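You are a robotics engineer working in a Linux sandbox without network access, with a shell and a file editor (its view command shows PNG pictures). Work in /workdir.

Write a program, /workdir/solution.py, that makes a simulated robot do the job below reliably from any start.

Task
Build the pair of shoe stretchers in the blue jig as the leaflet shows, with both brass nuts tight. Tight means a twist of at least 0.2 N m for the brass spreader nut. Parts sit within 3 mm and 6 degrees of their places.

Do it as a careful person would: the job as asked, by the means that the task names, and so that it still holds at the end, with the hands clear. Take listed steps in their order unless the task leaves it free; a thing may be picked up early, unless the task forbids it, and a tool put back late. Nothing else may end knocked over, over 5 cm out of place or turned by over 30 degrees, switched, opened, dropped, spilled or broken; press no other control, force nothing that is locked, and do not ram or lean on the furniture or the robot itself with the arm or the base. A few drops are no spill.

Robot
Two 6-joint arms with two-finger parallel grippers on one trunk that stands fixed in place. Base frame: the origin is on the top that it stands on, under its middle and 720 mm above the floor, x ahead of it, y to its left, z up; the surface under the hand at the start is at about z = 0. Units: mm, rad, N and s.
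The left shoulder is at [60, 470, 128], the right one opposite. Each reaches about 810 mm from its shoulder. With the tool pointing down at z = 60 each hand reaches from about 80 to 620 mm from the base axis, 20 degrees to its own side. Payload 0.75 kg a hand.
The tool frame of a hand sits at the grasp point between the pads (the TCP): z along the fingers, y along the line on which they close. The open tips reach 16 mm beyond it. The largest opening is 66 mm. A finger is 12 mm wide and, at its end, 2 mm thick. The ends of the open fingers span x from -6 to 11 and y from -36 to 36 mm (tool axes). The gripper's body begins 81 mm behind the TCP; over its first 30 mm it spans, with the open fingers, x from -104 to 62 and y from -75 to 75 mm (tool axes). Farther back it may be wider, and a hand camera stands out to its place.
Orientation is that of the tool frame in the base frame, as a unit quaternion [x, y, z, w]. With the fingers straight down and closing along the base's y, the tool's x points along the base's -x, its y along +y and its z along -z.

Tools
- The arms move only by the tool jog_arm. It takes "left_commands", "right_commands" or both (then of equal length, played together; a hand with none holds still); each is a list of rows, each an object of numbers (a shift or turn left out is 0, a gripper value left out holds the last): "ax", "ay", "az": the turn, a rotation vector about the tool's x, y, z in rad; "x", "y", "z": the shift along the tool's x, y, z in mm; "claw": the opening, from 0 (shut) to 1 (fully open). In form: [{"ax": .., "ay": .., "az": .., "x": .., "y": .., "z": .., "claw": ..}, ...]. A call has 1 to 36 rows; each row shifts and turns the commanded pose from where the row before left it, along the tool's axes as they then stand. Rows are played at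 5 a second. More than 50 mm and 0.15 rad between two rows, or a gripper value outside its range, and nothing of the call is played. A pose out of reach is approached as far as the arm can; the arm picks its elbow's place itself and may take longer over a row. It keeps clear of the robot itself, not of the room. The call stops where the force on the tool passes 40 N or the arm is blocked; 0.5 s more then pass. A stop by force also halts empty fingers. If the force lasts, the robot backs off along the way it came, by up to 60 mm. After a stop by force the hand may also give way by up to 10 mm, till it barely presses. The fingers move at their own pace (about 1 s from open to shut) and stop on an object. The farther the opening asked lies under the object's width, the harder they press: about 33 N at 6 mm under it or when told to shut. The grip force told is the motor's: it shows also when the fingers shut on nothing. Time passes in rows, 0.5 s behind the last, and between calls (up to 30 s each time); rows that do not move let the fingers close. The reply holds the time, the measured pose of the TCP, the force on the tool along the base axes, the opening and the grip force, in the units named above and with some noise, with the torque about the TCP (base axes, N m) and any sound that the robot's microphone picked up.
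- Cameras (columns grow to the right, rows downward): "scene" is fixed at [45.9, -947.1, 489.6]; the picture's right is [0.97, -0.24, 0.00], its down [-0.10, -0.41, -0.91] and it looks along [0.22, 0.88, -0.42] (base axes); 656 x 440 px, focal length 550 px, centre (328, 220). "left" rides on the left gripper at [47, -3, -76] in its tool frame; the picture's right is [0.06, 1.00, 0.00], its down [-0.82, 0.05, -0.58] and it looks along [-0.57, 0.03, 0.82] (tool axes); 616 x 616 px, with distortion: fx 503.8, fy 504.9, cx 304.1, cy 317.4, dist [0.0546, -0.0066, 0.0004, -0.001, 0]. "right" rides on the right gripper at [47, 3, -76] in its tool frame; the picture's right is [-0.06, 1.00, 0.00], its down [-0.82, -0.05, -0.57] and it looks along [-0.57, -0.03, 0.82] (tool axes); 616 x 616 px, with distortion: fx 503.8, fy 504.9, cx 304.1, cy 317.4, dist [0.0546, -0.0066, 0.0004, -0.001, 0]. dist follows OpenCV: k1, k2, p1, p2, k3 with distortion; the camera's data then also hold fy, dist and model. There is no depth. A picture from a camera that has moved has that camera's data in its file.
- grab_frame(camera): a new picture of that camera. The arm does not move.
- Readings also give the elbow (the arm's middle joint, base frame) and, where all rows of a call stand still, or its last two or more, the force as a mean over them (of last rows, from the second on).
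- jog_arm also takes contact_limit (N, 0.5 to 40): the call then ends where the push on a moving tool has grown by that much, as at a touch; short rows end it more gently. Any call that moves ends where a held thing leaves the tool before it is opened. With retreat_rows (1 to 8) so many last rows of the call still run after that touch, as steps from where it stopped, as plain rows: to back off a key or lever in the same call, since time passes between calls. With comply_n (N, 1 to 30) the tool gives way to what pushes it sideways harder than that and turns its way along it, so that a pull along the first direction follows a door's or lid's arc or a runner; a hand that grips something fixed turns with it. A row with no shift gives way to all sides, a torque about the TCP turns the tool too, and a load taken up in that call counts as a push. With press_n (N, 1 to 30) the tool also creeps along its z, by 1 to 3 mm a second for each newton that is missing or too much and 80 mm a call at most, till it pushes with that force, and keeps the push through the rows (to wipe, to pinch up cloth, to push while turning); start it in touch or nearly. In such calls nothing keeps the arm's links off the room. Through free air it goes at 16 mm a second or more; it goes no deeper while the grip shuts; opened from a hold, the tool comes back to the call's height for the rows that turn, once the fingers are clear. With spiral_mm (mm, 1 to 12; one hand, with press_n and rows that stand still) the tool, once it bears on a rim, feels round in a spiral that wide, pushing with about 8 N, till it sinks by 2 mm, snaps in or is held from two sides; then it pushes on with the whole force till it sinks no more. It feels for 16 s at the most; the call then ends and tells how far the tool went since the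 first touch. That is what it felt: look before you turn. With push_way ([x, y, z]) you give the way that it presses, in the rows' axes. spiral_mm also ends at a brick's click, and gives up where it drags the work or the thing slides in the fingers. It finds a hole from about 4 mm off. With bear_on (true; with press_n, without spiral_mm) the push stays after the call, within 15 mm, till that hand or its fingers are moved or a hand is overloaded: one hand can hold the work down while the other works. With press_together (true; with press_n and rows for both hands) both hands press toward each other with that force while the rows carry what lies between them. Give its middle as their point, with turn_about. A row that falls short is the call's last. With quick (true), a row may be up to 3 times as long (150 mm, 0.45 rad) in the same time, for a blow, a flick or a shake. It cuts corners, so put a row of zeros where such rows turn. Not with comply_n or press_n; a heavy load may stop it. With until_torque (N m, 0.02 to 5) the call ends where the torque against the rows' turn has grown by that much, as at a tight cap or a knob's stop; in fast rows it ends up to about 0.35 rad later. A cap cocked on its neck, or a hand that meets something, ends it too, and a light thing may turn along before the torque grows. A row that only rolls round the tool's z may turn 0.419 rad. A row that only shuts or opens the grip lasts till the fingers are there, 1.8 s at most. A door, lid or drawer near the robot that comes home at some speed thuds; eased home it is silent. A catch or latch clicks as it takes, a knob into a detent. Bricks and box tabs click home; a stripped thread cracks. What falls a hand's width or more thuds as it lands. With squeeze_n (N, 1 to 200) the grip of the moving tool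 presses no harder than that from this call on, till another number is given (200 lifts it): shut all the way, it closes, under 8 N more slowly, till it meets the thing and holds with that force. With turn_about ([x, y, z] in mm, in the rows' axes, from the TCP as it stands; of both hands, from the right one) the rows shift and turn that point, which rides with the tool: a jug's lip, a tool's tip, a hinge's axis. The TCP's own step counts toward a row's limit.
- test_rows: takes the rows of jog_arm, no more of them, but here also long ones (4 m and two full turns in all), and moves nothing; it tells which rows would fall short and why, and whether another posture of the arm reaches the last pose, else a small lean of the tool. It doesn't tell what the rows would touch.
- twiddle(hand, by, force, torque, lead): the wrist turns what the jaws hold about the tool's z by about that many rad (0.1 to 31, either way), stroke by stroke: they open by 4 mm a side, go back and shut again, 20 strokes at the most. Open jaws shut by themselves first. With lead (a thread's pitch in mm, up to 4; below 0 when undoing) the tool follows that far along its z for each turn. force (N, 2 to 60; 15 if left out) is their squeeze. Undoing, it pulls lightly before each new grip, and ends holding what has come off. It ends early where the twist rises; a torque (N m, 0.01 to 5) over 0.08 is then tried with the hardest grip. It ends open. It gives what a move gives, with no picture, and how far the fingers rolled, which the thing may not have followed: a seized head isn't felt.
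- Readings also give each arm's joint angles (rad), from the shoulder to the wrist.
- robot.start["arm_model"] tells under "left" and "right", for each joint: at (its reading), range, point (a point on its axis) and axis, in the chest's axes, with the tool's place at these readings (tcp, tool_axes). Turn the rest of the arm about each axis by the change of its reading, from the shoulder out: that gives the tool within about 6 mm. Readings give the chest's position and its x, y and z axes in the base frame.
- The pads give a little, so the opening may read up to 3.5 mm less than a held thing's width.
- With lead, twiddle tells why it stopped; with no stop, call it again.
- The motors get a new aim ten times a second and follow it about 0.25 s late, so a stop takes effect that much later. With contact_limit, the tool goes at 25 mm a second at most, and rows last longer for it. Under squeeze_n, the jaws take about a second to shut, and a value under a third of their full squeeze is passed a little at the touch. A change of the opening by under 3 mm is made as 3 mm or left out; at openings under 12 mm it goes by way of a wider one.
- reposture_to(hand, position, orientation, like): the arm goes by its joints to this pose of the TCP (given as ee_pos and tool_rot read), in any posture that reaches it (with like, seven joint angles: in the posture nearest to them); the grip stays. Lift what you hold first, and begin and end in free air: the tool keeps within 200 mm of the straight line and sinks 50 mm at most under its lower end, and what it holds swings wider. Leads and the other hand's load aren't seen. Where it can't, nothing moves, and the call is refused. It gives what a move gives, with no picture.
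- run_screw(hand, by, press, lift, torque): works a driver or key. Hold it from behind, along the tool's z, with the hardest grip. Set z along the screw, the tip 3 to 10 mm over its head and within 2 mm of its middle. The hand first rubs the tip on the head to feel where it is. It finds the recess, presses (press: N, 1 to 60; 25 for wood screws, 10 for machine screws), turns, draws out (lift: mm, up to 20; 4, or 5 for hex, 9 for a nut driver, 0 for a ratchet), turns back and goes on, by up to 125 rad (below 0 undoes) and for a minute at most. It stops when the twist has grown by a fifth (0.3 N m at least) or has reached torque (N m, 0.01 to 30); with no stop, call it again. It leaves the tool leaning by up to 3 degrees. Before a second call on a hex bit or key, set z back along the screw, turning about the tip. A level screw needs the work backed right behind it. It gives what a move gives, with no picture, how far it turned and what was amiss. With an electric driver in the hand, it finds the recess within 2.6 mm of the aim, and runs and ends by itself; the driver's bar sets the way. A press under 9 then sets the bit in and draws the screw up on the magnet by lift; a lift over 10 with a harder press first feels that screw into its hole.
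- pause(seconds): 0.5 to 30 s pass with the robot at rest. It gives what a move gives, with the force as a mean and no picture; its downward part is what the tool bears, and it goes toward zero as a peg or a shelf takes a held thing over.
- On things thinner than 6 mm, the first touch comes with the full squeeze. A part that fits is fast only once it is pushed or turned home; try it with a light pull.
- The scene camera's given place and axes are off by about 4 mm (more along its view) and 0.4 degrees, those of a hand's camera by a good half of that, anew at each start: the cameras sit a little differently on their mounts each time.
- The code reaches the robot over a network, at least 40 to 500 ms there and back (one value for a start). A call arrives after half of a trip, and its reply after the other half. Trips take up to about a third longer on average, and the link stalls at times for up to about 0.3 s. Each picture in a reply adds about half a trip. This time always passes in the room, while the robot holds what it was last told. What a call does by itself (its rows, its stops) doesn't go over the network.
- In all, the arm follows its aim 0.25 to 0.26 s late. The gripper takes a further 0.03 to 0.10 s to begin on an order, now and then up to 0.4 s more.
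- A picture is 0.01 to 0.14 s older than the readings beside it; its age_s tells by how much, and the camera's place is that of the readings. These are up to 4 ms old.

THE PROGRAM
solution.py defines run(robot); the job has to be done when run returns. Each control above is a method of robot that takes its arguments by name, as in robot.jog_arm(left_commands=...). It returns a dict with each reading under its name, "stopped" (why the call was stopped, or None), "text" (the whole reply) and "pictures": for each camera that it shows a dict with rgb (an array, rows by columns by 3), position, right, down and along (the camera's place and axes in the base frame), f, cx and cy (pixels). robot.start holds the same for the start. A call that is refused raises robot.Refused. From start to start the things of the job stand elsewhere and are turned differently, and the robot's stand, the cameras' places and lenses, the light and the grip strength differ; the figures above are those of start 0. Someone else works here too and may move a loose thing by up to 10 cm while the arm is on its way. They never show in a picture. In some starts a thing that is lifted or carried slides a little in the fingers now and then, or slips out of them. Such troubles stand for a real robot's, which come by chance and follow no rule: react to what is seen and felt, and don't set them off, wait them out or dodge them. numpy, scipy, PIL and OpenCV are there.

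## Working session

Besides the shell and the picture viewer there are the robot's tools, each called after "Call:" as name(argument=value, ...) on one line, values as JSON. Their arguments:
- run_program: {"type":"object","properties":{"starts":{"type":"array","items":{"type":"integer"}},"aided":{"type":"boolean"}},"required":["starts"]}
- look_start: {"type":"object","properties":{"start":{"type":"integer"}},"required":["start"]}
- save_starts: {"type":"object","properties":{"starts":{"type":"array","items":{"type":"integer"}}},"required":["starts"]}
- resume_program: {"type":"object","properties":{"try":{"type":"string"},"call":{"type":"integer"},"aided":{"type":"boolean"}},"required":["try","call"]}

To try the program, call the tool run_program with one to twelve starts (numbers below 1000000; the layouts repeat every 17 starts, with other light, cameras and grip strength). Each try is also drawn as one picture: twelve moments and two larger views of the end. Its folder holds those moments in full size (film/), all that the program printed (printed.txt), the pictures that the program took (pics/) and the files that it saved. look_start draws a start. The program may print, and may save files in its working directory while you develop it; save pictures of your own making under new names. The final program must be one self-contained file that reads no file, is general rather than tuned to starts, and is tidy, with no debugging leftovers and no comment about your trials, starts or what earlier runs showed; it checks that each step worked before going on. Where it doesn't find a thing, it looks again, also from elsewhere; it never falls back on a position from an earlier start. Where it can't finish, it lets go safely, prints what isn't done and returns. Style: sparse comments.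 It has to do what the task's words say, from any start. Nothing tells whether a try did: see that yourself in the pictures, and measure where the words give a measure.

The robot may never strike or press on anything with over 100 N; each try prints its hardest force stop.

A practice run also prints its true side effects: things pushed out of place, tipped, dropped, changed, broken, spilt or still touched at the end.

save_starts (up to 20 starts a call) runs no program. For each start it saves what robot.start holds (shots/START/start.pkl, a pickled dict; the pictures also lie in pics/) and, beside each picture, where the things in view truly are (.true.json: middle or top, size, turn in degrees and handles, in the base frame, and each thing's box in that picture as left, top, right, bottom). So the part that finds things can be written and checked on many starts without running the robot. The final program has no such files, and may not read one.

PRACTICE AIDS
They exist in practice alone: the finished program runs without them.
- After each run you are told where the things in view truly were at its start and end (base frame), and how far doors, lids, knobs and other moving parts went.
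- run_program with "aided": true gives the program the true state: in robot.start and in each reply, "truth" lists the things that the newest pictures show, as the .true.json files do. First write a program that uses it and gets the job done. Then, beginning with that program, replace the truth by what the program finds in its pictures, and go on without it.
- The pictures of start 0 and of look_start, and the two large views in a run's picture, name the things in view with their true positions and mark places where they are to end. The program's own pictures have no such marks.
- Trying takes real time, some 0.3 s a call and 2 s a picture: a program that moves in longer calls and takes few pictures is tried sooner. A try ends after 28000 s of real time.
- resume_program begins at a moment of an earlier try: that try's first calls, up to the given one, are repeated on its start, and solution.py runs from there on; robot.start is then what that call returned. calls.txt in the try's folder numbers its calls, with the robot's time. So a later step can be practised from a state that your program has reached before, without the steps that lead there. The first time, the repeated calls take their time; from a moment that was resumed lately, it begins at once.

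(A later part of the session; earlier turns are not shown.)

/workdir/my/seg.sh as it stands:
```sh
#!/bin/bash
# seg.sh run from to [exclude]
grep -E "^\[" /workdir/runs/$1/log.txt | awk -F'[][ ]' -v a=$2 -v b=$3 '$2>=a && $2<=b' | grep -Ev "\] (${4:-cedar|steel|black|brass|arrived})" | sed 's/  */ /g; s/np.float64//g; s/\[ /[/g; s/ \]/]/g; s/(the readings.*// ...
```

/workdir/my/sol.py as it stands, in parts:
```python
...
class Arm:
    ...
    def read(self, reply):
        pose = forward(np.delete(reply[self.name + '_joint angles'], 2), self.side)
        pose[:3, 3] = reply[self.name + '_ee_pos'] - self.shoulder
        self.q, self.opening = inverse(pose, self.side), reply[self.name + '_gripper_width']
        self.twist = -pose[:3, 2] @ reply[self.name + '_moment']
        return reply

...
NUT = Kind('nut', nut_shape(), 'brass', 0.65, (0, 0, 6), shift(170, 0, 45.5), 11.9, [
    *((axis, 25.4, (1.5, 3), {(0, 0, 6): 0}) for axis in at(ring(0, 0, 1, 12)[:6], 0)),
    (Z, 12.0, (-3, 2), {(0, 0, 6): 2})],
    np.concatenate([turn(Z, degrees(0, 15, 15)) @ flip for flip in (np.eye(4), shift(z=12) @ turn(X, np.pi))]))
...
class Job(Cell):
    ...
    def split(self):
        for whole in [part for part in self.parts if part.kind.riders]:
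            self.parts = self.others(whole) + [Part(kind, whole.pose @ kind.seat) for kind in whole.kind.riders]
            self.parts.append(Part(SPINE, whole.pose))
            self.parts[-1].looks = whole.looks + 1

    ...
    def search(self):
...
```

View /workdir/my/o.png

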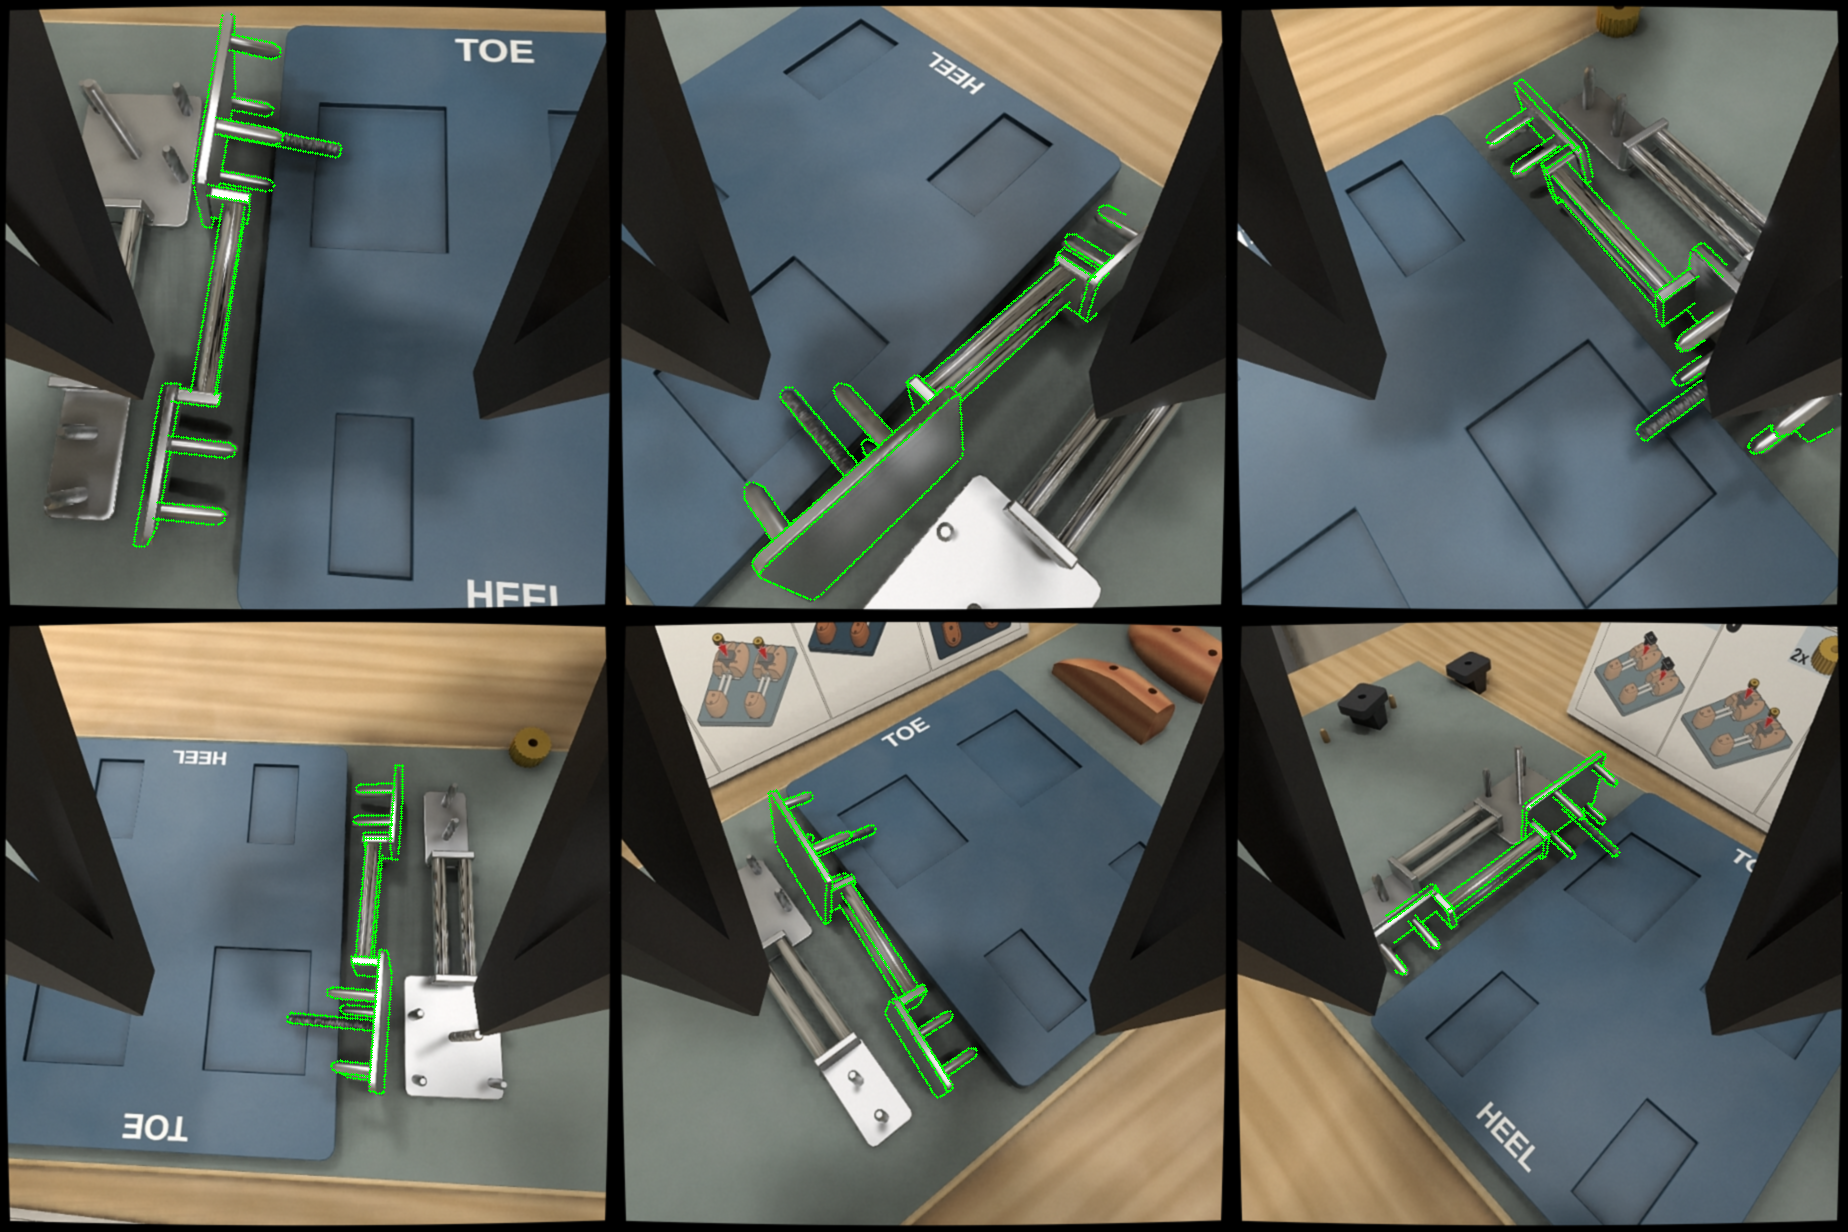

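```bash
cd /workdir/my; cat devrun.py wrapper.py; W=170 ./seg.sh 025_start2012 0 9999 "cedar|steel|black|brass|arrived|settle|way|miss|load|slid|review (left|right|heel|wedge|spine)|twist|trace|spine |round nut" | grep -n -i -E "nut|DROP|TROUBLE" | head -80
```

```text
import sys; sys.path.insert(0,'/workdir/my')
from dev import *
import sol
from sol import *
LIMIT=dict(t=1500,trouble=4)
import copyreg
def kind_by(n): return [k for k in KINDS if k.name==n][0]
def mkpart(k,d):
    p=Part(k,None); p.__dict__.update(d); return p
copyreg.pickle(Kind,lambda k:(laden_spine,(k.riders,)) if k.riders else (kind_by,(k.name,)))
copyreg.pickle(Part,lambda p:(mkpart,(p.kind,{k:v for k,v in p.__dict__.items() if k not in('kind','shape')})))
def save(job):
    os.makedirs('ck',exist_ok=True); r=job.arms[0].robot; f=[a.first for a in job.arms]; jr=job.__dict__.pop('robot',None)
    for a in job.arms: a.robot=None; a.first={**a.first,'rgb':None}; a.mat_tones=[np.vstack(a.mat_tones)[::3]] if len(a.mat_tones)>10**9 else a.mat_tones
    pickle.dump(job,open(f"ck/{STATE['n']}.pkl",'wb'))
    for a,x in zip(job.arms,f): a.robot=r; a.first=x
    if jr: job.robot=jr
def restore(path,robot):
    job=pickle.load(open(path,'rb')); job.robot=robot
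    for a in job.arms: a.robot=robot; a.first['rgb']=np.zeros((616,616,3),np.uint8)
    return job
def stop(why):
    LIMIT['over']=True; Job.finish=lambda self:None; raise End(why)
def hook():
    adv=Job.advance
    def a2(self,kind,station):
        save(self); log('--',kind.name,station); return adv(self,kind,station)
    Job.advance=a2
    n=[0]
    def lg(*a):
        log(*a)
        if LIMIT.get('over'): return
        if a[0] in('TROUBLE','BLOCKED'):
            n[0]+=1
            if n[0]>=LIMIT['trouble']: stop('too many troubles')
        if STATE['time']>LIMIT['t']: stop('time')
    sol.LOG=lg
    os.makedirs('ov',exist_ok=True)
    snap=Cell.snap
    def s2(self,arm):
        flush(); v=snap(self,arm); last[:]=[self,v,STATE['pic'],[]]
        return v
    last=[]
    def flush():
        if last and last[3]:
            im=draw(last[1],last[3][-3:]); cv2.imwrite(f'ov/{last[2]}.jpg',im)
        last[:]=[]
    rf=sol.refine
    def r2(kind,pose,views,*a,**k):
        out=rf(kind,pose,views,*a,**k)
        if last and len(views)==1 and views[0] is last[1]:
            last[3][:]=[i for i in last[3] if i[0] is not kind.shape]+[(kind.shape,out[0])]
        return out
    sol.refine=r2; Cell.snap=s2
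    return flush
def inject(count,p):
    "practice only: let go of the load on the way, to exercise the recovery"
    fol=Arm.follow; st=dict(left=count,rng=None)
    def f2(self,path,opening=None,gain=1.0,**o):
        if self.load and not o and gain==1.0 and len(path)>=6 and st['left'] and sys._getframe(1).f_code.co_name=='travel':
            if st['rng'] is None: st['rng']=np.random.default_rng(int(abs(self.first['position'][0])*1000))
            if st['rng'].random()<p:
                st['left']-=1; k=int(st['rng'].integers(1,len(path)-3))
                fol(self,path[:k],gain=0); fol(self,path[k:k+3],min(self.width+12,66),gain=0); self.grip(0)
                log('DROP',self.load.kind.name,apply(self.tool()@self.load.pose,self.load.shape.middle),self.opening)
                raise Trouble('let go for practice')
        return fol(self,path,opening,gain,**o)
    Arm.follow=f2
def run(robot,**limit):
    LIMIT.update(limit)
    if limit.get('drops'): inject(limit['drops'],0.22)
    robot=Recorder(robot) if not isinstance(robot,Player) else robot
    flush=hook()
    try: sol.run(robot)
    except End as e: log('END',e); print('END',e)
    except Exception: log(traceback.format_exc()); print(traceback.format_exc()[-600:])
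    flush(); log('cpu',time.process_time())
import sys; sys.path.insert(0,'/workdir/my'); import devrun
def run(robot): devrun.run(robot,t=2700,trouble=12)
15:[119 p52 t246] DROP spine [-16.66 56.68 104.9] 0.0
16:[119 p52 t246] TROUBLE let go for practice
140:[463 p129 t941] DROP wedge [127.15 115.99 133.84] 0.0
141:[463 p129 t941] TROUBLE let go for practice
163:[525 p143 t1071] -- nut 1
164:[525 p143 t1071] plan nut 3.1 81 [(0, 0, 386), (2, 0, 386)]
165:[525 p143 t1071] plan nut 7.4 169 [(0, 1, 1), (10, 1, 1), (10, 0, 0), (1, 0, 0)]
166:[528 p144 t1083] confirm nut 0.8 0.3 0.8 0
169:[536 p145 t1096] -- nut 1
170:[536 p145 t1096] plan nut 1.1 3 [(0, 0, 0), (2, 0, 0)]
171:[539 p145 t1102] DROP nut [44. 318.49 90.63] 0.0
172:[539 p145 t1102] TROUBLE let go for practice
173:[549 p148 t1117] -- nut 1
174:[549 p148 t1117] plan nut 7.4 169 [(0, 1, 1), (10, 1, 1), (10, 0, 0), (1, 0, 0)]
175:[549 p148 t1117] plan nut 0.5 61 [(0, 0, 1), (1, 0, 1)]
176:[551 p149 t1122] confirm nut 0.8 0.0 0.0 1
179:[558 p150 t1132] -- nut 1
180:[558 p150 t1132] plan nut 0.0 2 [(0, 0, 0), (1, 0, 0)]
181:[561 p150 t1139] DROP nut [75.88 132.72 110.21] 0.0
182:[561 p150 t1139] TROUBLE let go for practice
183:[571 p153 t1155] -- nut 1
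184:[571 p153 t1155] plan nut 7.4 169 [(0, 1, 1), (10, 1, 1), (10, 0, 0), (1, 0, 0)]
185:[571 p153 t1155] plan nut 0.5 64 [(0, 0, 1), (1, 0, 1)]
186:[573 p154 t1163] confirm nut 0.84 0.1 0.0 0
189:[580 p155 t1174] -- nut 1
190:[580 p155 t1174] plan nut 0.0 2 [(0, 0, 0), (1, 0, 0)]
192:[581 p155 t1179] TROUBLE the left arm was stopped on its way
193:[591 p158 t1195] -- nut 1
194:[591 p158 t1195] plan nut 7.4 169 [(0, 1, 1), (10, 1, 1), (10, 0, 0), (1, 0, 0)]
195:[591 p158 t1195] plan nut 0.5 65 [(0, 0, 1), (1, 0, 1)]
196:[593 p159 t1202] confirm nut 0.86 0.1 0.0 0
199:[600 p160 t1212] -- nut 1
200:[600 p160 t1212] plan nut 0.0 2 [(0, 0, 0), (1, 0, 0)]
205:[608 p162 t1229] -- nut 1
206:[608 p162 t1229] plan nut 0.0 2 [(0, 0, 0), (1, 0, 0)]
208:[620 p165 t1246] SET nut 1 0.55 0.59 [0.28 -0.02 -0.] [0.28 -0.02 -1.21 -0.6 0.44 -0.14]
209:[626 p168 t1257] review nut None [51.98 54.27 78.9] 0.9 0.87 [0.71 -0.46 -5.36 -0.29 0.07 0.29]
210:[626 p168 t1257] -- nut 1
211:[630 p169 t1263] nut 0.8 0.2 [0.47 -0.04 0.]
213:[673 p170 t1305] nut 0.83 0.0 [0.63 0.2 0.]
215:[726 p171 t1363] nut 0.79 0.0 [0.29 -0.01 0.]
217:[769 p172 t1407] nut 0.78 0.0 [0.31 -0.11 -0.]
219:[815 p173 t1454] nut 0.83 0.0 [0.38 0.54 -0.]
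221:[867 p174 t1512] nut 0.81 0.0 [1.02 0.28 0.]
223:[912 p175 t1558] nut 0.81 0.0 [1.02 -0.08 -0.]
225:[953 p176 t1600] nut 0.8 0.0 [1.17 0.21 0.]
227:[1004 p177 t1655] nut 0.8 0.0 [0.8 0.17 0.]
229:[1051 p178 t1703] nut 0.81 0.0 [0.95 -0.15 0.]
231:[1096 p179 t1749] nut 0.81 0.0 [0.53 0.43 0.]
233:[1138 p180 t1792] nut 0.82 0.0 [0.58 0.55 0.]
235:[1180 p181 t1834] nut 0.83 0.0 [1.11 0.12 0.]
237:[1222 p182 t1875] nut 0.83 0.0 [0.81 0.45 -0.]
239:[1265 p183 t1919] nut 0.83 0.0 [0.71 0.55 0.]
241:[1295 p184 t1949] nut 0.8 0.0 [0.26 0.81 -0.]
243:[1338 p185 t1991] nut 0.82 0.0 [0.66 -0.05 0.]
245:[1386 p186 t2043] nut 0.83 0.0 [-0.04 0.65 0.]
247:[1427 p186 t2083] TROUBLE the nut does not get tight
248:[1435 p189 t2096] review nut 1 [52.05 55.7 73.3] 0.9 0.51 [-0.13 0.87 0.84 0.09 -0.28 -0.14]
249:[1435 p189 t2096] -- nut 1
250:[1439 p190 t2106] nut 0.83 0.8 [0.28 0.4 0.]
252:[1473 p191 t2142] nut 0.81 0.0 [1.17 0.36 0.]
254:[1515 p192 t2185] nut 0.81 0.0 [1.08 -0.07 -0.]
256:[1565 p193 t2240] nut 0.83 0.0 [1.12 -0.33 0.]
258:[1609 p194 t2285] nut 0.79 0.0 [0.93 0.02 -0.]
260:[1653 p195 t2331] nut 0.81 0.0 [1.11 -0. -0.]
262:[1696 p196 t2378] nut 0.82 0.0 [0.86 -0.02 -0.]
264:[1743 p197 t2425] nut 0.83 0.0 [0.15 0.46 0.]
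266:[1787 p198 t2469] nut 0.82 0.0 [0.12 0.31 0.]
268:[1829 p199 t2512] nut 0.82 0.0 [0.65 0.24 0.]
270:[1869 p200 t2551] nut 0.84 0.0 [0.5 0.34 -0.]
272:[1881 p201 t2565] nut 0.82 0.0 [-0.08 0.11 0.]
274:[1924 p202 t2607] nut 0.81 0.0 [0.21 0.83 0.]
276:[1964 p203 t2646] nut 0.82 0.0 [0.04 0.38 0.]
278:[2011 p204 t2696] nut 0.81 0.0 [1.07 0.17 0.]
280:[2052 p205 t2736] nut 0.81 0.0 [0.59 0.38 0.]
282:[2092 p206 t2775] nut 0.82 0.0 [0.99 0.3 -0.]
284:[2135 p207 t2817] nut 0.82 0.0 [0.57 0.44 0.]
286:[2176 p207 t2860] TROUBLE the nut does not get tight
287:[2184 p210 t2873] review nut 1 [51.69 55.8 73.3] 0.89 0.6 [0.05 0.59 0.82 0.18 0.04 -0.04]
288:[2184 p210 t2873] -- nut 1
```

```bash
cd /workdir/my; W=170 ./seg.sh 025_start2012 573 632 | head -80; grep -h -E "\] down" ../runs/02[2345]*/log.txt | wc -l; python3 - <<'E'
import glob,re
for f in sorted(glob.glob('/workdir/runs/0[12]*/log.txt')):
    L=open(f).read().split('\n'); cur=None; out=[]
    for l in L:
        m=re.search(r'\] -- (.*) (-?1)$',l)
        if m: cur=m.group(1)
        if cur=='nut':
            if '] down' in l: out.append(l.split()[-1].strip(']'))
            if 'BLOCKED' in l: out[-1]+='B'
            if 'TROUBLE' in l: out.append('T:'+l.split('TROUBLE')[1][:22])
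            if '] NUT' in l: out.append('N'+l.split('NUT')[1].split()[0])
    if any(o.startswith('T:') for o in out): print(f.split('/')[-2],out)
E
```

```text
[573 p154 t1163] confirm nut 0.84 0.1 0.0 0
[575 p154 t1167] settle 1 [0.91 0.99 -1.56]
[576 p154 t1169] settle 2 [0.52 -0.97 -0.51]
[577 p154 t1171] at grip [[0.55 -0.75 -0.65]]
[578 p154 t1172] gripped 24.8 25.4
[580 p155 t1174] load 0.77 [0.43 0.04 0.05 -0.37 -0.7 -0.03] 24.8
[580 p155 t1174] -- nut 1
[580 p155 t1174] plan nut 0.0 2 [(0, 0, 0), (1, 0, 0)]
[580 p155 t1174] way 0.07 0 4.0 30.0 [23.87 28.]
[581 p155 t1179] STOPPED jog_arm stopped in row 17 (left hand): the held thing left the tool; the commanded pose is now the measured one
[581 p155 t1179] TROUBLE the left arm was stopped on its way
[585 p155 t1184] way 0 0 4.0 30.0 [28. 28.]
[587 p156 t1186] way 0 0 4.0 30.0 [28. 28.]
[589 p157 t1191] way 0 0 4.0 30.0 [28. 28.]
[591 p158 t1195] trace 1 4 0.76 0.74 [0.14 -0.1 -0.48 0.19 -0.06 -0.21]
[591 p158 t1195] review left toe half 1 [75. 80.16 42.5] 0.91 0.69 [-0.23 0.19 -0.32 0.43 -0.01 -0.06]
[591 p158 t1195] review right toe half 1 [74.76 27.16 42.5] 0.94 0.5 [0.11 -0.65 -0.69 -0.64 -0.18 0.66]
[591 p158 t1195] review wedge 1 [52.28 53.77 53.85] 0.83 0.37 [0.47 0.45 0.17 0.65 0.1 0.64]
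[591 p158 t1195] -- nut 1
[591 p158 t1195] plan nut 7.4 169 [(0, 1, 1), (10, 1, 1), (10, 0, 0), (1, 0, 0)]
[591 p158 t1195] plan nut 0.5 65 [(0, 0, 1), (1, 0, 1)]
[591 p158 t1195] way 0 0 4.0 30.0 [28. 27.22]
[593 p159 t1202] confirm nut 0.86 0.1 0.0 0
[595 p159 t1205] settle 1 [1.06 0.79 0.15]
[596 p159 t1208] settle 2 [0.57 0.59 0.6]
[597 p159 t1209] at grip [[1.46 -0.3 0.02]]
[598 p159 t1210] gripped 24.6 25.4
[600 p160 t1212] load 0.75 [-0.06 0.06 -0.09 -0.27 0.47 -0.03] 24.6
[600 p160 t1212] -- nut 1
[600 p160 t1212] plan nut 0.0 2 [(0, 0, 0), (1, 0, 0)]
[600 p160 t1212] way 0.07 0 0.2 26.1 [23.33 28.]
[602 p161 t1218] load 0.7 [-0.09 -0.02 -0.05 0.02 0.93 -0.12] 24.6
[602 p161 t1218] spine 0.78 [-0.32 0.43 -0. 0.01 0.01 0.25] [-0.21 0.5 0.]
[602 p161 t1218] miss [-1.89 4.05 46.98] slack [0.35 0.06 -0.06]
[603 p161 t1221] settle 1 [-1.41 0.57 -2.78]
[604 p161 t1223] settle 2 [-0.45 0.8 1.14]
[605 p161 t1225] settle 3 [0.27 -0.1 -0.36]
[606 p162 t1225] slid 0.68 0.72 [-0.6 0.05 1.01 -0.59 -0.6 0.17]
[606 p162 t1225] load 0.72 [-0.7 -0.01 0.96 -0.42 -0.41 0.12] 24.6
[606 p162 t1225] spine 0.78 [-0.04 0.23 -0. -0.02 0.01 -0.02] [-0.21 0.5 0.]
[606 p162 t1225] miss [0.46 -0.12 -1.26] slack [0.23 0. -0.06]
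[607 p162 t1228] STOPPED jog_arm stopped in row 3 (left hand): the force on the tool changed by as much as was asked; the commanded pose now lies on the row's line, as fa
[607 p162 t1228] touch
[607 p162 t1228] down [-1.15 0.29 12.92]
[607 p162 t1228] BLOCKED
[608 p162 t1229] -- nut 1
[608 p162 t1229] plan nut 0.0 2 [(0, 0, 0), (1, 0, 0)]
[608 p162 t1229] way 0 0 4.0 30.0 [28. 28.]
[610 p163 t1231] load 0.68 [-0.14 -0.05 -0.07 -0.21 1.49 -0.24] 24.6
[610 p163 t1231] spine 0.78 [-0.05 0.01 -0.01 -0.01 0.01 0.01] [-0.21 0.52 0.]
[610 p163 t1231] miss [-3.79 1.52 39.01] slack [-0. -0.02 0.02]
[611 p163 t1234] settle 1 [-5.1 2.18 -2.22]
[612 p163 t1236] settle 2 [1.51 -1.04 1.31]
[613 p163 t1238] settle 3 [0.52 -0.18 -0.3]
[614 p164 t1238] load 0.72 [-0.17 -0.07 -0.09 0.51 -2.2 0.06] 24.6
[614 p164 t1238] spine 0.78 [-0.02 0.06 -0.01 -0.01 0.01 -0.09] [-0.21 0.52 0.]
[614 p164 t1238] miss [0.17 -0.11 -0.88] slack [0.06 0.13 -0.13]
[615 p164 t1241] down [0.33 0.21 1.97]
[620 p165 t1246] SET nut 1 0.55 0.59 [0.28 -0.02 -0.] [0.28 -0.02 -1.21 -0.6 0.44 -0.14]
[620 p165 t1246] way 0 0 4.0 30.0 [28. 28.]
[622 p166 t1248] way 0 0 4.0 30.0 [28. 28.]
[624 p167 t1253] way 0 0 4.0 30.0 [28. 28.]
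[626 p168 t1257] trace 1 4 0.78 0.66 [0.37 -0.54 -0.72 -0.08 -0.05 -0.05]
[626 p168 t1257] trace -1 4 0.81 0.68 [0.13 -0.07 -0.37 -0.71 0.02 0.11]
[626 p168 t1257] review left toe half 1 [74.95 80.17 42.5] 0.93 0.7 [0.3 -0.07 -1.22 0.22 -0.34 0.09]
[626 p168 t1257] review left toe half -1 [75.2 -29.34 42.5] 0.97 0.71 [-0.13 0.63 -0.56 0.01 -0.22 -0.68]
[626 p168 t1257] review right toe half 1 [74.83 27.17 42.5] 0.96 0.67 [0.23 -0.57 -0.93 -0.72 -0.18 0.51]
[626 p168 t1257] review right toe half -1 [75.04 -82.34 42.5] 0.95 0.29 [0.21 -0.47 -0.4 -0.71 -0.11 0.15]
[626 p168 t1257] review wedge -1 [52.52 -55.77 53.85] 0.74 0.3 [0.41 0.78 -0.22 0.14 0.06 -0.57]
[626 p168 t1257] review nut None [51.98 54.27 78.9] 0.9 0.87 [0.71 -0.46 -5.36 -0.29 0.07 0.29]
[626 p168 t1257] -- nut 1
[626 p168 t1257] way 0 0 4.0 30.0 [28. 28.]
[630 p169 t1263] spine 0.8 [-0.32 0.31 0.04 -0.02 -0.02 0.12] [-0.21 0.52 0.]
[630 p169 t1263] nut 0.8 0.2 [0.47 -0.04 0.]
[632 p169 t1267] settle 1 [0.28 -0.15 -2.29]
476
018_start0 ['T: the left arm was stop', 'T: the left arm was stop', '14.28B', '14.95B', '14.42B', 'T: the left arm was stop', '14.59B', '14.19B']
018_start6 ['T: the left arm was stop', 'T: the fingers do not ge', 'T: the left arm was stop']
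019_start12 ['6.68', 'NTrue', '10.02B', '7.31', 'T: the hand does not com', 'T: the hand does not com', 'NTrue']
019_start14 ['7.45', 'NTrue', '11.39B', '6.48', 'T: the grip on the nut h']
019_start4 ['6.67', 'NTrue', '6.13', 'T: the hand does not com', 'NTrue']
019_start6 ['7.56', 'NTrue', 'T: the right arm was sto', '7.25', 'NTrue']
020_start13 ['7.37', 'T: the nut is not where ', 'N7', '7.56', 'T: the nut is not where ', 'T: the nut is not where ', 'T: the nut is not where ', 'T: the nut is not where ']
020_start14 ['11.29B', '6.14', 'T: the nut is not where ', 'T: the nut is not where ', 'T: the nut is not where ', 'T: the nut is not where ', 'T: the nut is not where ', 'T: the nut is not where ']
020_start5 ['6.81', 'N7', '11.17B', '11.49B', '11.65B', '11.61B', '11.31B', 'T: the grip on the nut h', '11.67B', '11.78B', '11.68B', '11.54B']
021_start22 ['6.84', 'N8', '7.37', 'T: the nut is not where ', 'N8']
022_start18 ['11.96B', '8.46', 'N8', '6.81', 'N7', 'T: the left arm is held ']
022_start26 ['7.57', 'N7', '7.66', 'N8', 'T: the right arm is held']
022_start28 ['T: the grip on the nut h', '6.55', 'N7', '6.76', 'N7']
022_start41 ['7.64', 'N8', '6.22', 'N7', 'T: the left arm is held ']
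022_start44 ['T: the left arm is held ', '10.19B', '9.43B', '6.98', 'N7', '6.52', 'N8']
023_start58 ['6.71', 'N7', 'T: the grip on the nut h', '5.94', 'N7']
025_start2002 ['T: the grip on the nut h', '6.81', 'N7', '7.12', 'N7']
025_start2007 ['T: let go for practice', '10.23B', '10.24B', '9.92B', '10.08B', '', 'N7', 'B', '7.58', 'N9']
025_start2010 ['T: let go for practice', '6.57', 'N9', 'T: no grip takes the nut', 'T: the left arm finds no', 'T: no grip takes the nut', 'T: the left arm finds no', 'T: no grip takes the nut', 'T: the left arm finds no', 'T: no grip takes the nut', 'T: the left arm finds no', 'T: no grip takes the nut', 'T: the left arm finds no', 'T: no grip takes the nut', 'T: the left arm finds no', 'T: no grip takes the nut', 'T: the left arm finds no', 'T: no grip takes the nut']
025_start2012 ['T: let go for practice', 'T: let go for practice', 'T: the left arm was stop', '12.92B', '1.97', 'T: the nut does not get ', 'T: the nut does not get ', 'T: the nut does not get ']
```

```bash
cd /workdir/my; cat dev.py; grep -l restore *.py | head; W=170 ./seg.sh 025_start2007 0 9999 "cedar|steel|black|brass|arrived|settle|way|miss|load|slid|review (left|right|heel|wedge|spine)|twist|trace|spine |round nut" | sed -n '/-- nut/,$p' | head -60
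```

```text
# development wrapper: logs every call, keeps replies for offline replay
import os, sys, time, pickle, traceback
os.environ.setdefault('OPENBLAS_NUM_THREADS','1')
import numpy as np, cv2
np.set_printoptions(precision=2,suppress=True,linewidth=200)
LOGFILE='log.txt'
STATE=dict(n=0,pic=-1,time=0)
def log(*a):
    with open(LOGFILE,'a') as f: print(f"[{STATE['n']} p{STATE['pic']} t{STATE['time']:.0f}]",*a,file=f)
class Recorder:
    def __init__(s,robot):
        s.robot=robot; s.start=robot.start; s.Refused=robot.Refused; s.f=open('tape.pkl','wb'); os.makedirs('tp',exist_ok=True)
    def __getattr__(s,name):
        def call(**kw):
            r=getattr(s.robot,name)(**kw); STATE['n']+=1; STATE['time']=r.get('time',STATE['time'])
            d=dict(r)
            if d.get('pictures'):
                d['pictures']={}
                for k,p in r['pictures'].items():
                    STATE['pic']+=1; cv2.imwrite(f"tp/{STATE['pic']}.png",p['rgb'][:,:,::-1],[cv2.IMWRITE_PNG_COMPRESSION,1]); d['pictures'][k]={**p,'rgb':STATE['pic']}
            pickle.dump((name,kw,d),s.f); s.f.flush()
            if r.get('stopped'): log('STOPPED',name,r['stopped'])
            return r
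        return call
class End(BaseException): pass
def tape(run):
    f=open(f'{run}/tape.pkl','rb'); out=[]
    while True:
        try: out.append(pickle.load(f))
        except EOFError: return out
class Player:
    class Refused(Exception): pass
    def __init__(s,run,until=10**9): s.run=run; s.t=tape(run)[:until]; s.i=0; s.start={}; STATE.update(n=0,pic=-1,time=0)
    def __getattr__(s,name):
        def call(**kw):
            if s.i>=len(s.t): raise End('tape ended')
            n,k,d=s.t[s.i]; s.i+=1
            if n!=name or set(k)!=set(kw): raise End(f'diverged at {s.i}: {n} {list(k)} vs {name} {list(kw)}')
            d=dict(d); STATE['n']+=1; STATE['time']=d.get('time',STATE['time'])
            if d.get('pictures'):
                d['pictures']={c:{**p,'rgb':cv2.imread(f"{s.run}/tp/{p['rgb']}.png")[:,:,::-1].copy()} for c,p in d['pictures'].items()}; STATE['pic']+=1
            return d
        return call
def draw(view,items=(),mask=True):
    im=view.image[:,:,::-1].copy()
    if mask: im[cv2.morphologyEx(view.free.astype(np.uint8),cv2.MORPH_GRADIENT,np.ones((2,2),np.uint8))>0]=(255,0,255)
    for sh,T in items:
        for p in view.outline(sh,T,step=3)[1]: cv2.circle(im,tuple(int(round(v)) for v in p),0,(0,255,0),-1)
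    return np.ascontiguousarray(im[::-1,::-1])
def grid(ims,cols,path,size=None):
    ims=[cv2.resize(i,(size,size),interpolation=cv2.INTER_AREA) if size else i for i in ims]
    while len(ims)%cols: ims.append(np.zeros_like(ims[0]))
    cv2.imwrite(path,np.vstack([np.hstack(ims[i:i+cols]) for i in range(0,len(ims),cols)]))
devrun.py
off.py
[535 p151 t1128] -- nut 1
[535 p151 t1128] plan nut 7.8 179 [(0, 1, 1), (10, 1, 1), (10, 0, 0), (1, 0, 0)]
[535 p151 t1128] plan nut 0.7 75 [(0, 0, 482), (2, 0, 482)]
[537 p152 t1134] confirm nut 0.8 0.1 0.0 0
[540 p152 t1140] at grip [[1.1 -0.44 0.61]]
[541 p152 t1141] gripped 24.9 25.4
[543 p153 t1143] -- nut 1
[543 p153 t1143] plan nut 7.5 129 [(0, 0, 0), (6, 0, 0), (6, 0, 1), (1, 0, 1)]
[546 p153 t1151] DROP nut [-124.7 169.59 98.4] 0.0
[546 p153 t1151] TROUBLE let go for practice
[556 p156 t1167] -- nut 1
[556 p156 t1167] plan nut 7.8 159 [(0, 1, 1), (10, 1, 1), (10, 0, 0), (1, 0, 0)]
[556 p156 t1167] plan nut 0.4 38 [(0, 0, 49), (1, 0, 49)]
[558 p157 t1174] confirm nut 0.82 0.1 0.0 0
[561 p157 t1180] at grip [[-0.21 -0.05 -0.92]]
[562 p157 t1181] gripped 24.6 25.4
[564 p158 t1183] -- nut 1
[564 p158 t1183] plan nut 0.0 2 [(0, 0, 0), (1, 0, 0)]
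[572 p160 t1201] STOPPED jog_arm stopped in row 4 (left hand): the force on the tool changed by as much as was asked; the commanded pose now lies on the row's line, as fa
[572 p160 t1201] touch
[572 p160 t1201] down [0.21 -0.64 10.23]
[572 p160 t1201] BLOCKED
[573 p160 t1203] -- nut 1
[573 p160 t1203] plan nut 0.0 2 [(0, 0, 0), (1, 0, 0)]
[591 p164 t1238] -- nut 1
[591 p164 t1238] plan nut 0.0 2 [(0, 0, 0), (1, 0, 0)]
[599 p166 t1251] down [-1.08 -0.48 10.24]
[599 p166 t1251] BLOCKED
[600 p166 t1254] -- nut 1
[600 p166 t1254] plan nut 0.0 2 [(0, 0, 0), (1, 0, 0)]
[611 p169 t1273] STOPPED jog_arm stopped in row 4 (left hand): the force on the tool changed by as much as was asked; the commanded pose now lies on the row's line, as fa
[611 p169 t1273] touch
[611 p169 t1273] down [0.08 0.55 9.92]
[611 p169 t1273] BLOCKED
[612 p169 t1275] -- nut 1
[612 p169 t1275] plan nut 0.0 2 [(0, 0, 0), (1, 0, 0)]
[620 p171 t1288] down [0.66 -1.83 10.08]
[620 p171 t1288] BLOCKED
[621 p171 t1290] -- nut 1
[621 p171 t1290] plan nut 0.0 2 [(0, 0, 0), (1, 0, 0)]
[629 p173 t1304] down [0.23 0.91 5.5]
[634 p174 t1310] SET nut 1 0.78 0.8 [-0.64 0.17 0.] [-0.52 -0.34 1.72 0.01 -0.44 -0.27]
[634 p174 t1310] -- nut 1
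[638 p175 t1314] nut 0.75 5.6 [-0.27 0.38 0.]
[643 p175 t1321] straddle [-0.02 -0.46 0.24] 10.837304659649902 24.5
[666 p176 t1345] nut 0.74 4.7 [-0.3 0.55 0.]
[673 p176 t1356] straddle [0.1 0.1 -0.05] 9.669655220952961 24.9
[696 p177 t1380] nut 0.75 3.8 [-0.08 0.48 0.]
[706 p177 t1396] straddle [-0.41 1.43 1.81] 10.656344303304508 24.6
[729 p178 t1420] nut 0.76 3.0 [-0.1 0.49 0.]
[737 p178 t1434] straddle [0.1 0.17 -1.7] 6.2690108457407945 23.8
[760 p179 t1458] nut 0.76 2.1 [-0.11 0.38 0.]
[766 p179 t1468] straddle [-0.49 1.35 0.36] 7.453330486304949 24.6
[789 p180 t1491] nut 0.79 1.2 [-0.2 0.44 0.]
[795 p180 t1501] straddle [-0.39 1.03 0.21] 6.430654532804354 24.9
[818 p181 t1525] nut 0.8 0.3 [-0.07 0.38 0.]
[824 p181 t1535] straddle [0.61 -0.24 1.22] 6.565553655603878 24.4
[859 p182 t1569] nut 0.8 0.0 [-0.13 0.29 -0.]
[866 p182 t1580] straddle [0.68 -1.14 1.41] 6.4138382509301834 24.6
[873 p182 t1587] NUT 7 0.0 [(0.41105411054131485), (0.3859307835630843)] [(0.07275191744426718), (0.1359074309851496), (0.07544030552459109), (0.12823107854817073), (0.08
```

```bash
cd /workdir/my; cat src/c_arm.py | sed -n 60,279p
```

```text
        self.errors, self.spread, self.sightings = np.zeros(18), np.linalg.inv(CALIBRATION_PRIOR), []
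        self.load, self.width, self.mat_tones, self.mat = None, 0.0, [], np.zeros(3, np.float32)

    def read(self, reply):
        pose = forward(np.delete(reply[self.name + '_joint angles'], 2), self.side)
        pose[:3, 3] = reply[self.name + '_ee_pos'] - self.shoulder
        self.q, self.opening = inverse(pose, self.side), reply[self.name + '_gripper_width']
        self.twist = -pose[:3, 2] @ reply[self.name + '_moment']
        return reply

    def call(self, control, **arguments):
        try:
            return self.read(getattr(self.robot, control)(**arguments))
        except self.robot.Refused as refusal:
            self.restart()
            raise Trouble(f'the robot refused a move: {refusal}')

    @property
    def calibrated(self):
        return len(self.sightings) >= 9

    @property
    def dropped(self):
        return self.load and self.opening < self.width - 6

    def picture(self):
        picture = self.robot.grab_frame(camera=self.name)['pictures'][self.name]
        self.mounts.append(log6(inv(make(self.shoulder) @ forward(self.q, self.side)) @ camera_pose(picture)))
        self.mount = exp6(np.median(self.mounts, 0))
        return picture

    def joints_at(self, told):
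        """The joint readings that go with a camera pose as the robot tells it."""
        return inverse(make(-self.shoulder) @ told @ inv(self.mount), self.side)

    @property
    def root(self):
        return self.base @ exp6(self.errors[6:12])

    @property
    def eye(self):
        return self.mount @ exp6(self.errors[12:])

    def tool(self, q=None):
        return self.root @ forward((self.q if q is None else q) + self.errors[:6], self.side)

    def solve(self, pose):
        """Joint readings for tool poses, and how far they keep from the joints' limits."""
        q = inverse(inv(self.root) @ pose, self.side) - self.errors[:6]
        low, high = np.minimum(q, q + self.errors[:6]), np.maximum(q, q + self.errors[:6])
        return q, np.minimum(low - LOWEST, HIGHEST - high).min(-1)

    def camera_model(self, q):
        """Camera poses at these readings, and their change with each calibration value."""
        e = (self.errors + np.vstack([np.zeros(18), np.eye(18) * 1e-5]))
        poses = ((self.base @ exp6(e[:, 6:12])) @ forward(q[:, None] + e[:, :6], self.side)
                 @ (self.mount @ exp6(e[:, 12:])))
        change = log6((inv(poses[:, :1]) @ poses[:, 1:]).reshape(-1, 4, 4)).reshape(-1, 18, 6) / 1e-5
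        return poses[:, 0], np.swapaxes(change, 1, 2)

    def doubt(self, cameras, jacobians):
        """The covariance of these camera poses, and how many pixels the bench may seem out of place from them."""
        spread = jacobians @ self.spread @ np.swapaxes(jacobians, 1, 2) + VIEW_NOISE
        sigma = np.sqrt(np.diagonal(spread, axis1=1, axis2=2))
        angle = sigma[:, 3:5].max(1) + sigma[:, :3].max(1) / np.maximum(cameras[:, 2, 3] - MAT, 60)
        return spread, 2 * self.first['f'] * angle

    def learn(self, told, camera, information):
        weight = np.linalg.inv(np.linalg.inv(information + 1e-6 * np.eye(6)) + VIEW_NOISE)
        self.sightings.append((told, camera, weight))
        told, cameras, weights = map(np.array, zip(*self.sightings))
        q, trust = self.joints_at(told), np.ones(len(told))
        for _ in range(4):
            poses, jacobian = self.camera_model(q)
            miss = log6(inv(poses) @ cameras)
            weighted = np.swapaxes(jacobian, 1, 2) @ weights * trust[:, None, None]
            self.spread = np.linalg.inv(CALIBRATION_PRIOR + (weighted @ jacobian).sum(0))
            step = self.spread @ (np.einsum('nij,nj->i', weighted, miss) - CALIBRATION_PRIOR @ self.errors)
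            self.errors = self.errors + step
            miss -= jacobian @ step
            trust = 1 / (1 + np.einsum('ni,nij,nj->n', miss, weights, miss) / 25)

    def jog(self, rows, **options):
        return self.call('jog_arm', **{self.name + '_commands': rows}, **options)

    def wrist(self, q):
        return forward(q, self.side) @ shift(z=-HAND)

    def lead(self, q):
        """The pose to ask for, so that the motors aim at these angles."""
        wrist, offset = self.wrist(q), exp6(self.offset)
        return make(wrist[..., :3, 3] + offset[:3, 3], offset[:3, :3] @ wrist[..., :3, :3]) @ shift(z=HAND)

    def restart(self, command=None):
        self.command = (self.q if command is None else command).copy()
        self.aim, self.way, self.sent = self.q.copy(), np.zeros(6), self.lead(self.command)

    def rows_to(self, command):
        for count in itertools.count(int(np.abs(command - self.command).max() / 0.2) + 1):
            poses = np.concatenate([[self.sent], self.lead(np.linspace(self.command, command, count + 1)[1:])])
            steps = log6(inv(poses[:-1]) @ poses[1:])
            if norm(steps[:, :3]).max() <= 45 and norm(steps[:, 3:]).max() <= 0.145:
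                self.command, self.sent = command, poses[-1]
                return [dict(zip(('x', 'y', 'z', 'ax', 'ay', 'az'), map(float, step))) for step in steps]

    def follow(self, path, opening=None, gain=1.0, **options):
        """Go through joint readings, leading each joint by its droop and, the way it moves, by its friction's play.

        This share of what is missed at the end is added to later moves; with none, the hand may be touching.
        """
        run, rows, start = np.zeros(6), [], self.command
        for q in path:
            move = np.where(np.abs(q - self.aim) > 0.0008, q - self.aim, 0)
            self.way, run = np.where(move, np.sign(move), self.way), np.where(move * run < 0, 0, run) + move
            self.aim = self.aim + move
            rows += self.rows_to(self.aim + self.way * PLAY - DROOP * np.sin(self.aim[1] + 0.2))
        if opening is not None:
            rows[0]['claw'] = float(np.clip(opening / MAX_OPENING, 0, 1))
        for first in range(0, len(rows), 36):
            reply = self.jog(rows[first:first + 36], **options)
            if reply['stopped'] and 'contact_limit' in options and not self.dropped:
                line = np.linspace(start, self.command, 100)
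                LOG('touch')
                return self.restart(line[norm((self.tool(line) - self.tool())[:, :3, 3]).argmin()])
            if reply['stopped']:
                self.restart()
                raise Trouble(f'the {self.name} arm was stopped on its way')
            if self.dropped:
                self.restart(self.q if first + 36 < len(rows) else self.command)
                raise Trouble(f'the {self.load.kind.name} has slipped out')
        LOG('arrived', self.name, round(gain, 2), self.lag.round(1), *(v.round(4).tolist() for v in (self.q, self.command - self.q, run)), self.offset * [1, 1, 1, 1e3, 1e3, 1e3])
        if 'out of reach' not in reply['text']:
            self.correct(gain, np.clip(np.abs(run) / 0.008 + [0, 1, 1, 0, 1, 0], 0, 1))
        elif norm(self.lag) > 6 or f'row {len(rows) - first}:' in reply['text']:
            LOG('short', [line for line in reply['text'].split('\n') if 'out of reach' in line])
            self.restart()
            raise Trouble(f'the {self.name} arm does not reach that far')
        if gain and norm(self.lag) > 18 + 6 * np.abs(run[:3]).max():
            raise Trouble(f'the {self.name} arm is held up by something')

    def correct(self, gain, moved):
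        """Learn from what the joints have missed, as far as they have moved at all."""
        wanted, reached = self.wrist(np.array([self.aim, self.aim + moved * (self.q - self.aim)]))
        miss = np.r_[(wanted - reached)[:3, 3], log6(wanted @ inv(reached))[3:]]
        self.offset = self.offset + np.clip(gain * miss, -OFFSET_STEP, OFFSET_STEP)
        self.approaches *= gain < 1

    @property
    def lag(self):
        return (self.tool() - self.tool(self.aim))[:3, 3]

    def glide(self, target, step=12.0, **options):
        """Go in a straight line."""
        start = self.tool(self.aim)
        twist = log6(inv(start) @ target)
        count = int(max(norm(twist[:3]) / step, norm(twist[3:]) / 0.1)) + 1
        path, margin = self.solve(start @ exp6(np.linspace(0, twist, count + 1)[1:]))
        if margin.min() < -0.1 or np.abs(np.diff([self.aim, *path], axis=0)).max() > 1:
            raise Trouble(f'the {self.name} arm cannot go that way')
        self.follow(path, **options)

    def settle(self, target, up, points, tolerance, depth=4.0, tries=5):
        """Come down onto a pose, always in the same way, till these points of the tool's frame are in place."""
        path = self.solve(make(np.outer((8, 18, 18, 15, 12, 9, 6, 3, 0), up)) @ target)[0]
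        path += np.outer((0, 1, 1, 0.67, 0.33, 0, 0, 0, 0), SWAY)
        for _ in range(tries):
            self.follow(path[int(self.over(target) > -1.5):], gain=0.9 / min(self.approaches + 1, 3.5))
            self.approaches += 1
            miss = apply(self.tool(), points) - apply(target, points)
            LOG('settle', self.approaches, miss.ravel())
            if norm(miss[:, :2]).max() < tolerance and abs(miss[0, 2]) < depth:
                break

    def lower(self, target, way=Z):
        """Go down gently to a pose, and a little on if the joints stick short of it. Tells what is left."""
        self.glide(target, 3, gain=0, contact_limit=16)
        if 2.5 < self.lag[2] < 5.5:
            self.glide(make(-2.5 * way) @ target, 1.3, gain=0, contact_limit=16)
        return self.over(target)

    def creep(self, target, band):
        """Go down in small steps till the tool is no more than a band's height over a pose."""
        for _ in range(8):
            if self.over(target) > band and self.lag[2] < 10:
                step = np.clip(self.over(target) - band - 1.5, 1.3, 9)
                self.glide(shift(z=-step) @ self.tool(self.aim), 3, gain=0, contact_limit=16)

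    def over(self, pose):
        return self.tool()[2, 3] - pose[2, 3]

    def relax(self):
        """Take the strain off the joints, so that the hand stays where it is when it lets go."""
        self.aim, self.way = self.q.copy(), np.zeros(6)
        self.follow([self.aim], gain=0)

    def withdraw(self, distance=55, gain=1.0):
        target = make(distance * (Z if self.load else way_in(self.tool()))) @ self.tool(self.aim)
        if self.solve(target)[1] > -0.08:
            self.glide(target, 7, gain=gain)
        else:
            self.follow(self.aim + np.outer(np.arange(1, 9) * distance / 4400, ARCH), gain=gain)

    def roll(self, angle, opening=None):
        """Turn the hand about its own axis, clockwise as seen from behind."""
        count = int(abs(angle) / 0.41) + 1
        row = {'az': float(angle / count), **({} if opening is None else {'claw': opening / MAX_OPENING})}
        if self.jog([row] * count)['stopped']:
            self.restart()
            raise Trouble(f'the {self.name} hand was stopped in a turn')
        self.sent = self.sent @ turn(Z, angle)
        self.command[5] -= self.side * angle
        self.aim[5] -= self.side * angle

    def room_to_roll(self, way):
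        return ROLL_LIMIT + way * self.side * self.aim[5]

    def grip(self, opening):
        self.jog([{'claw': float(np.clip(opening / MAX_OPENING, 0, 1))}])
```

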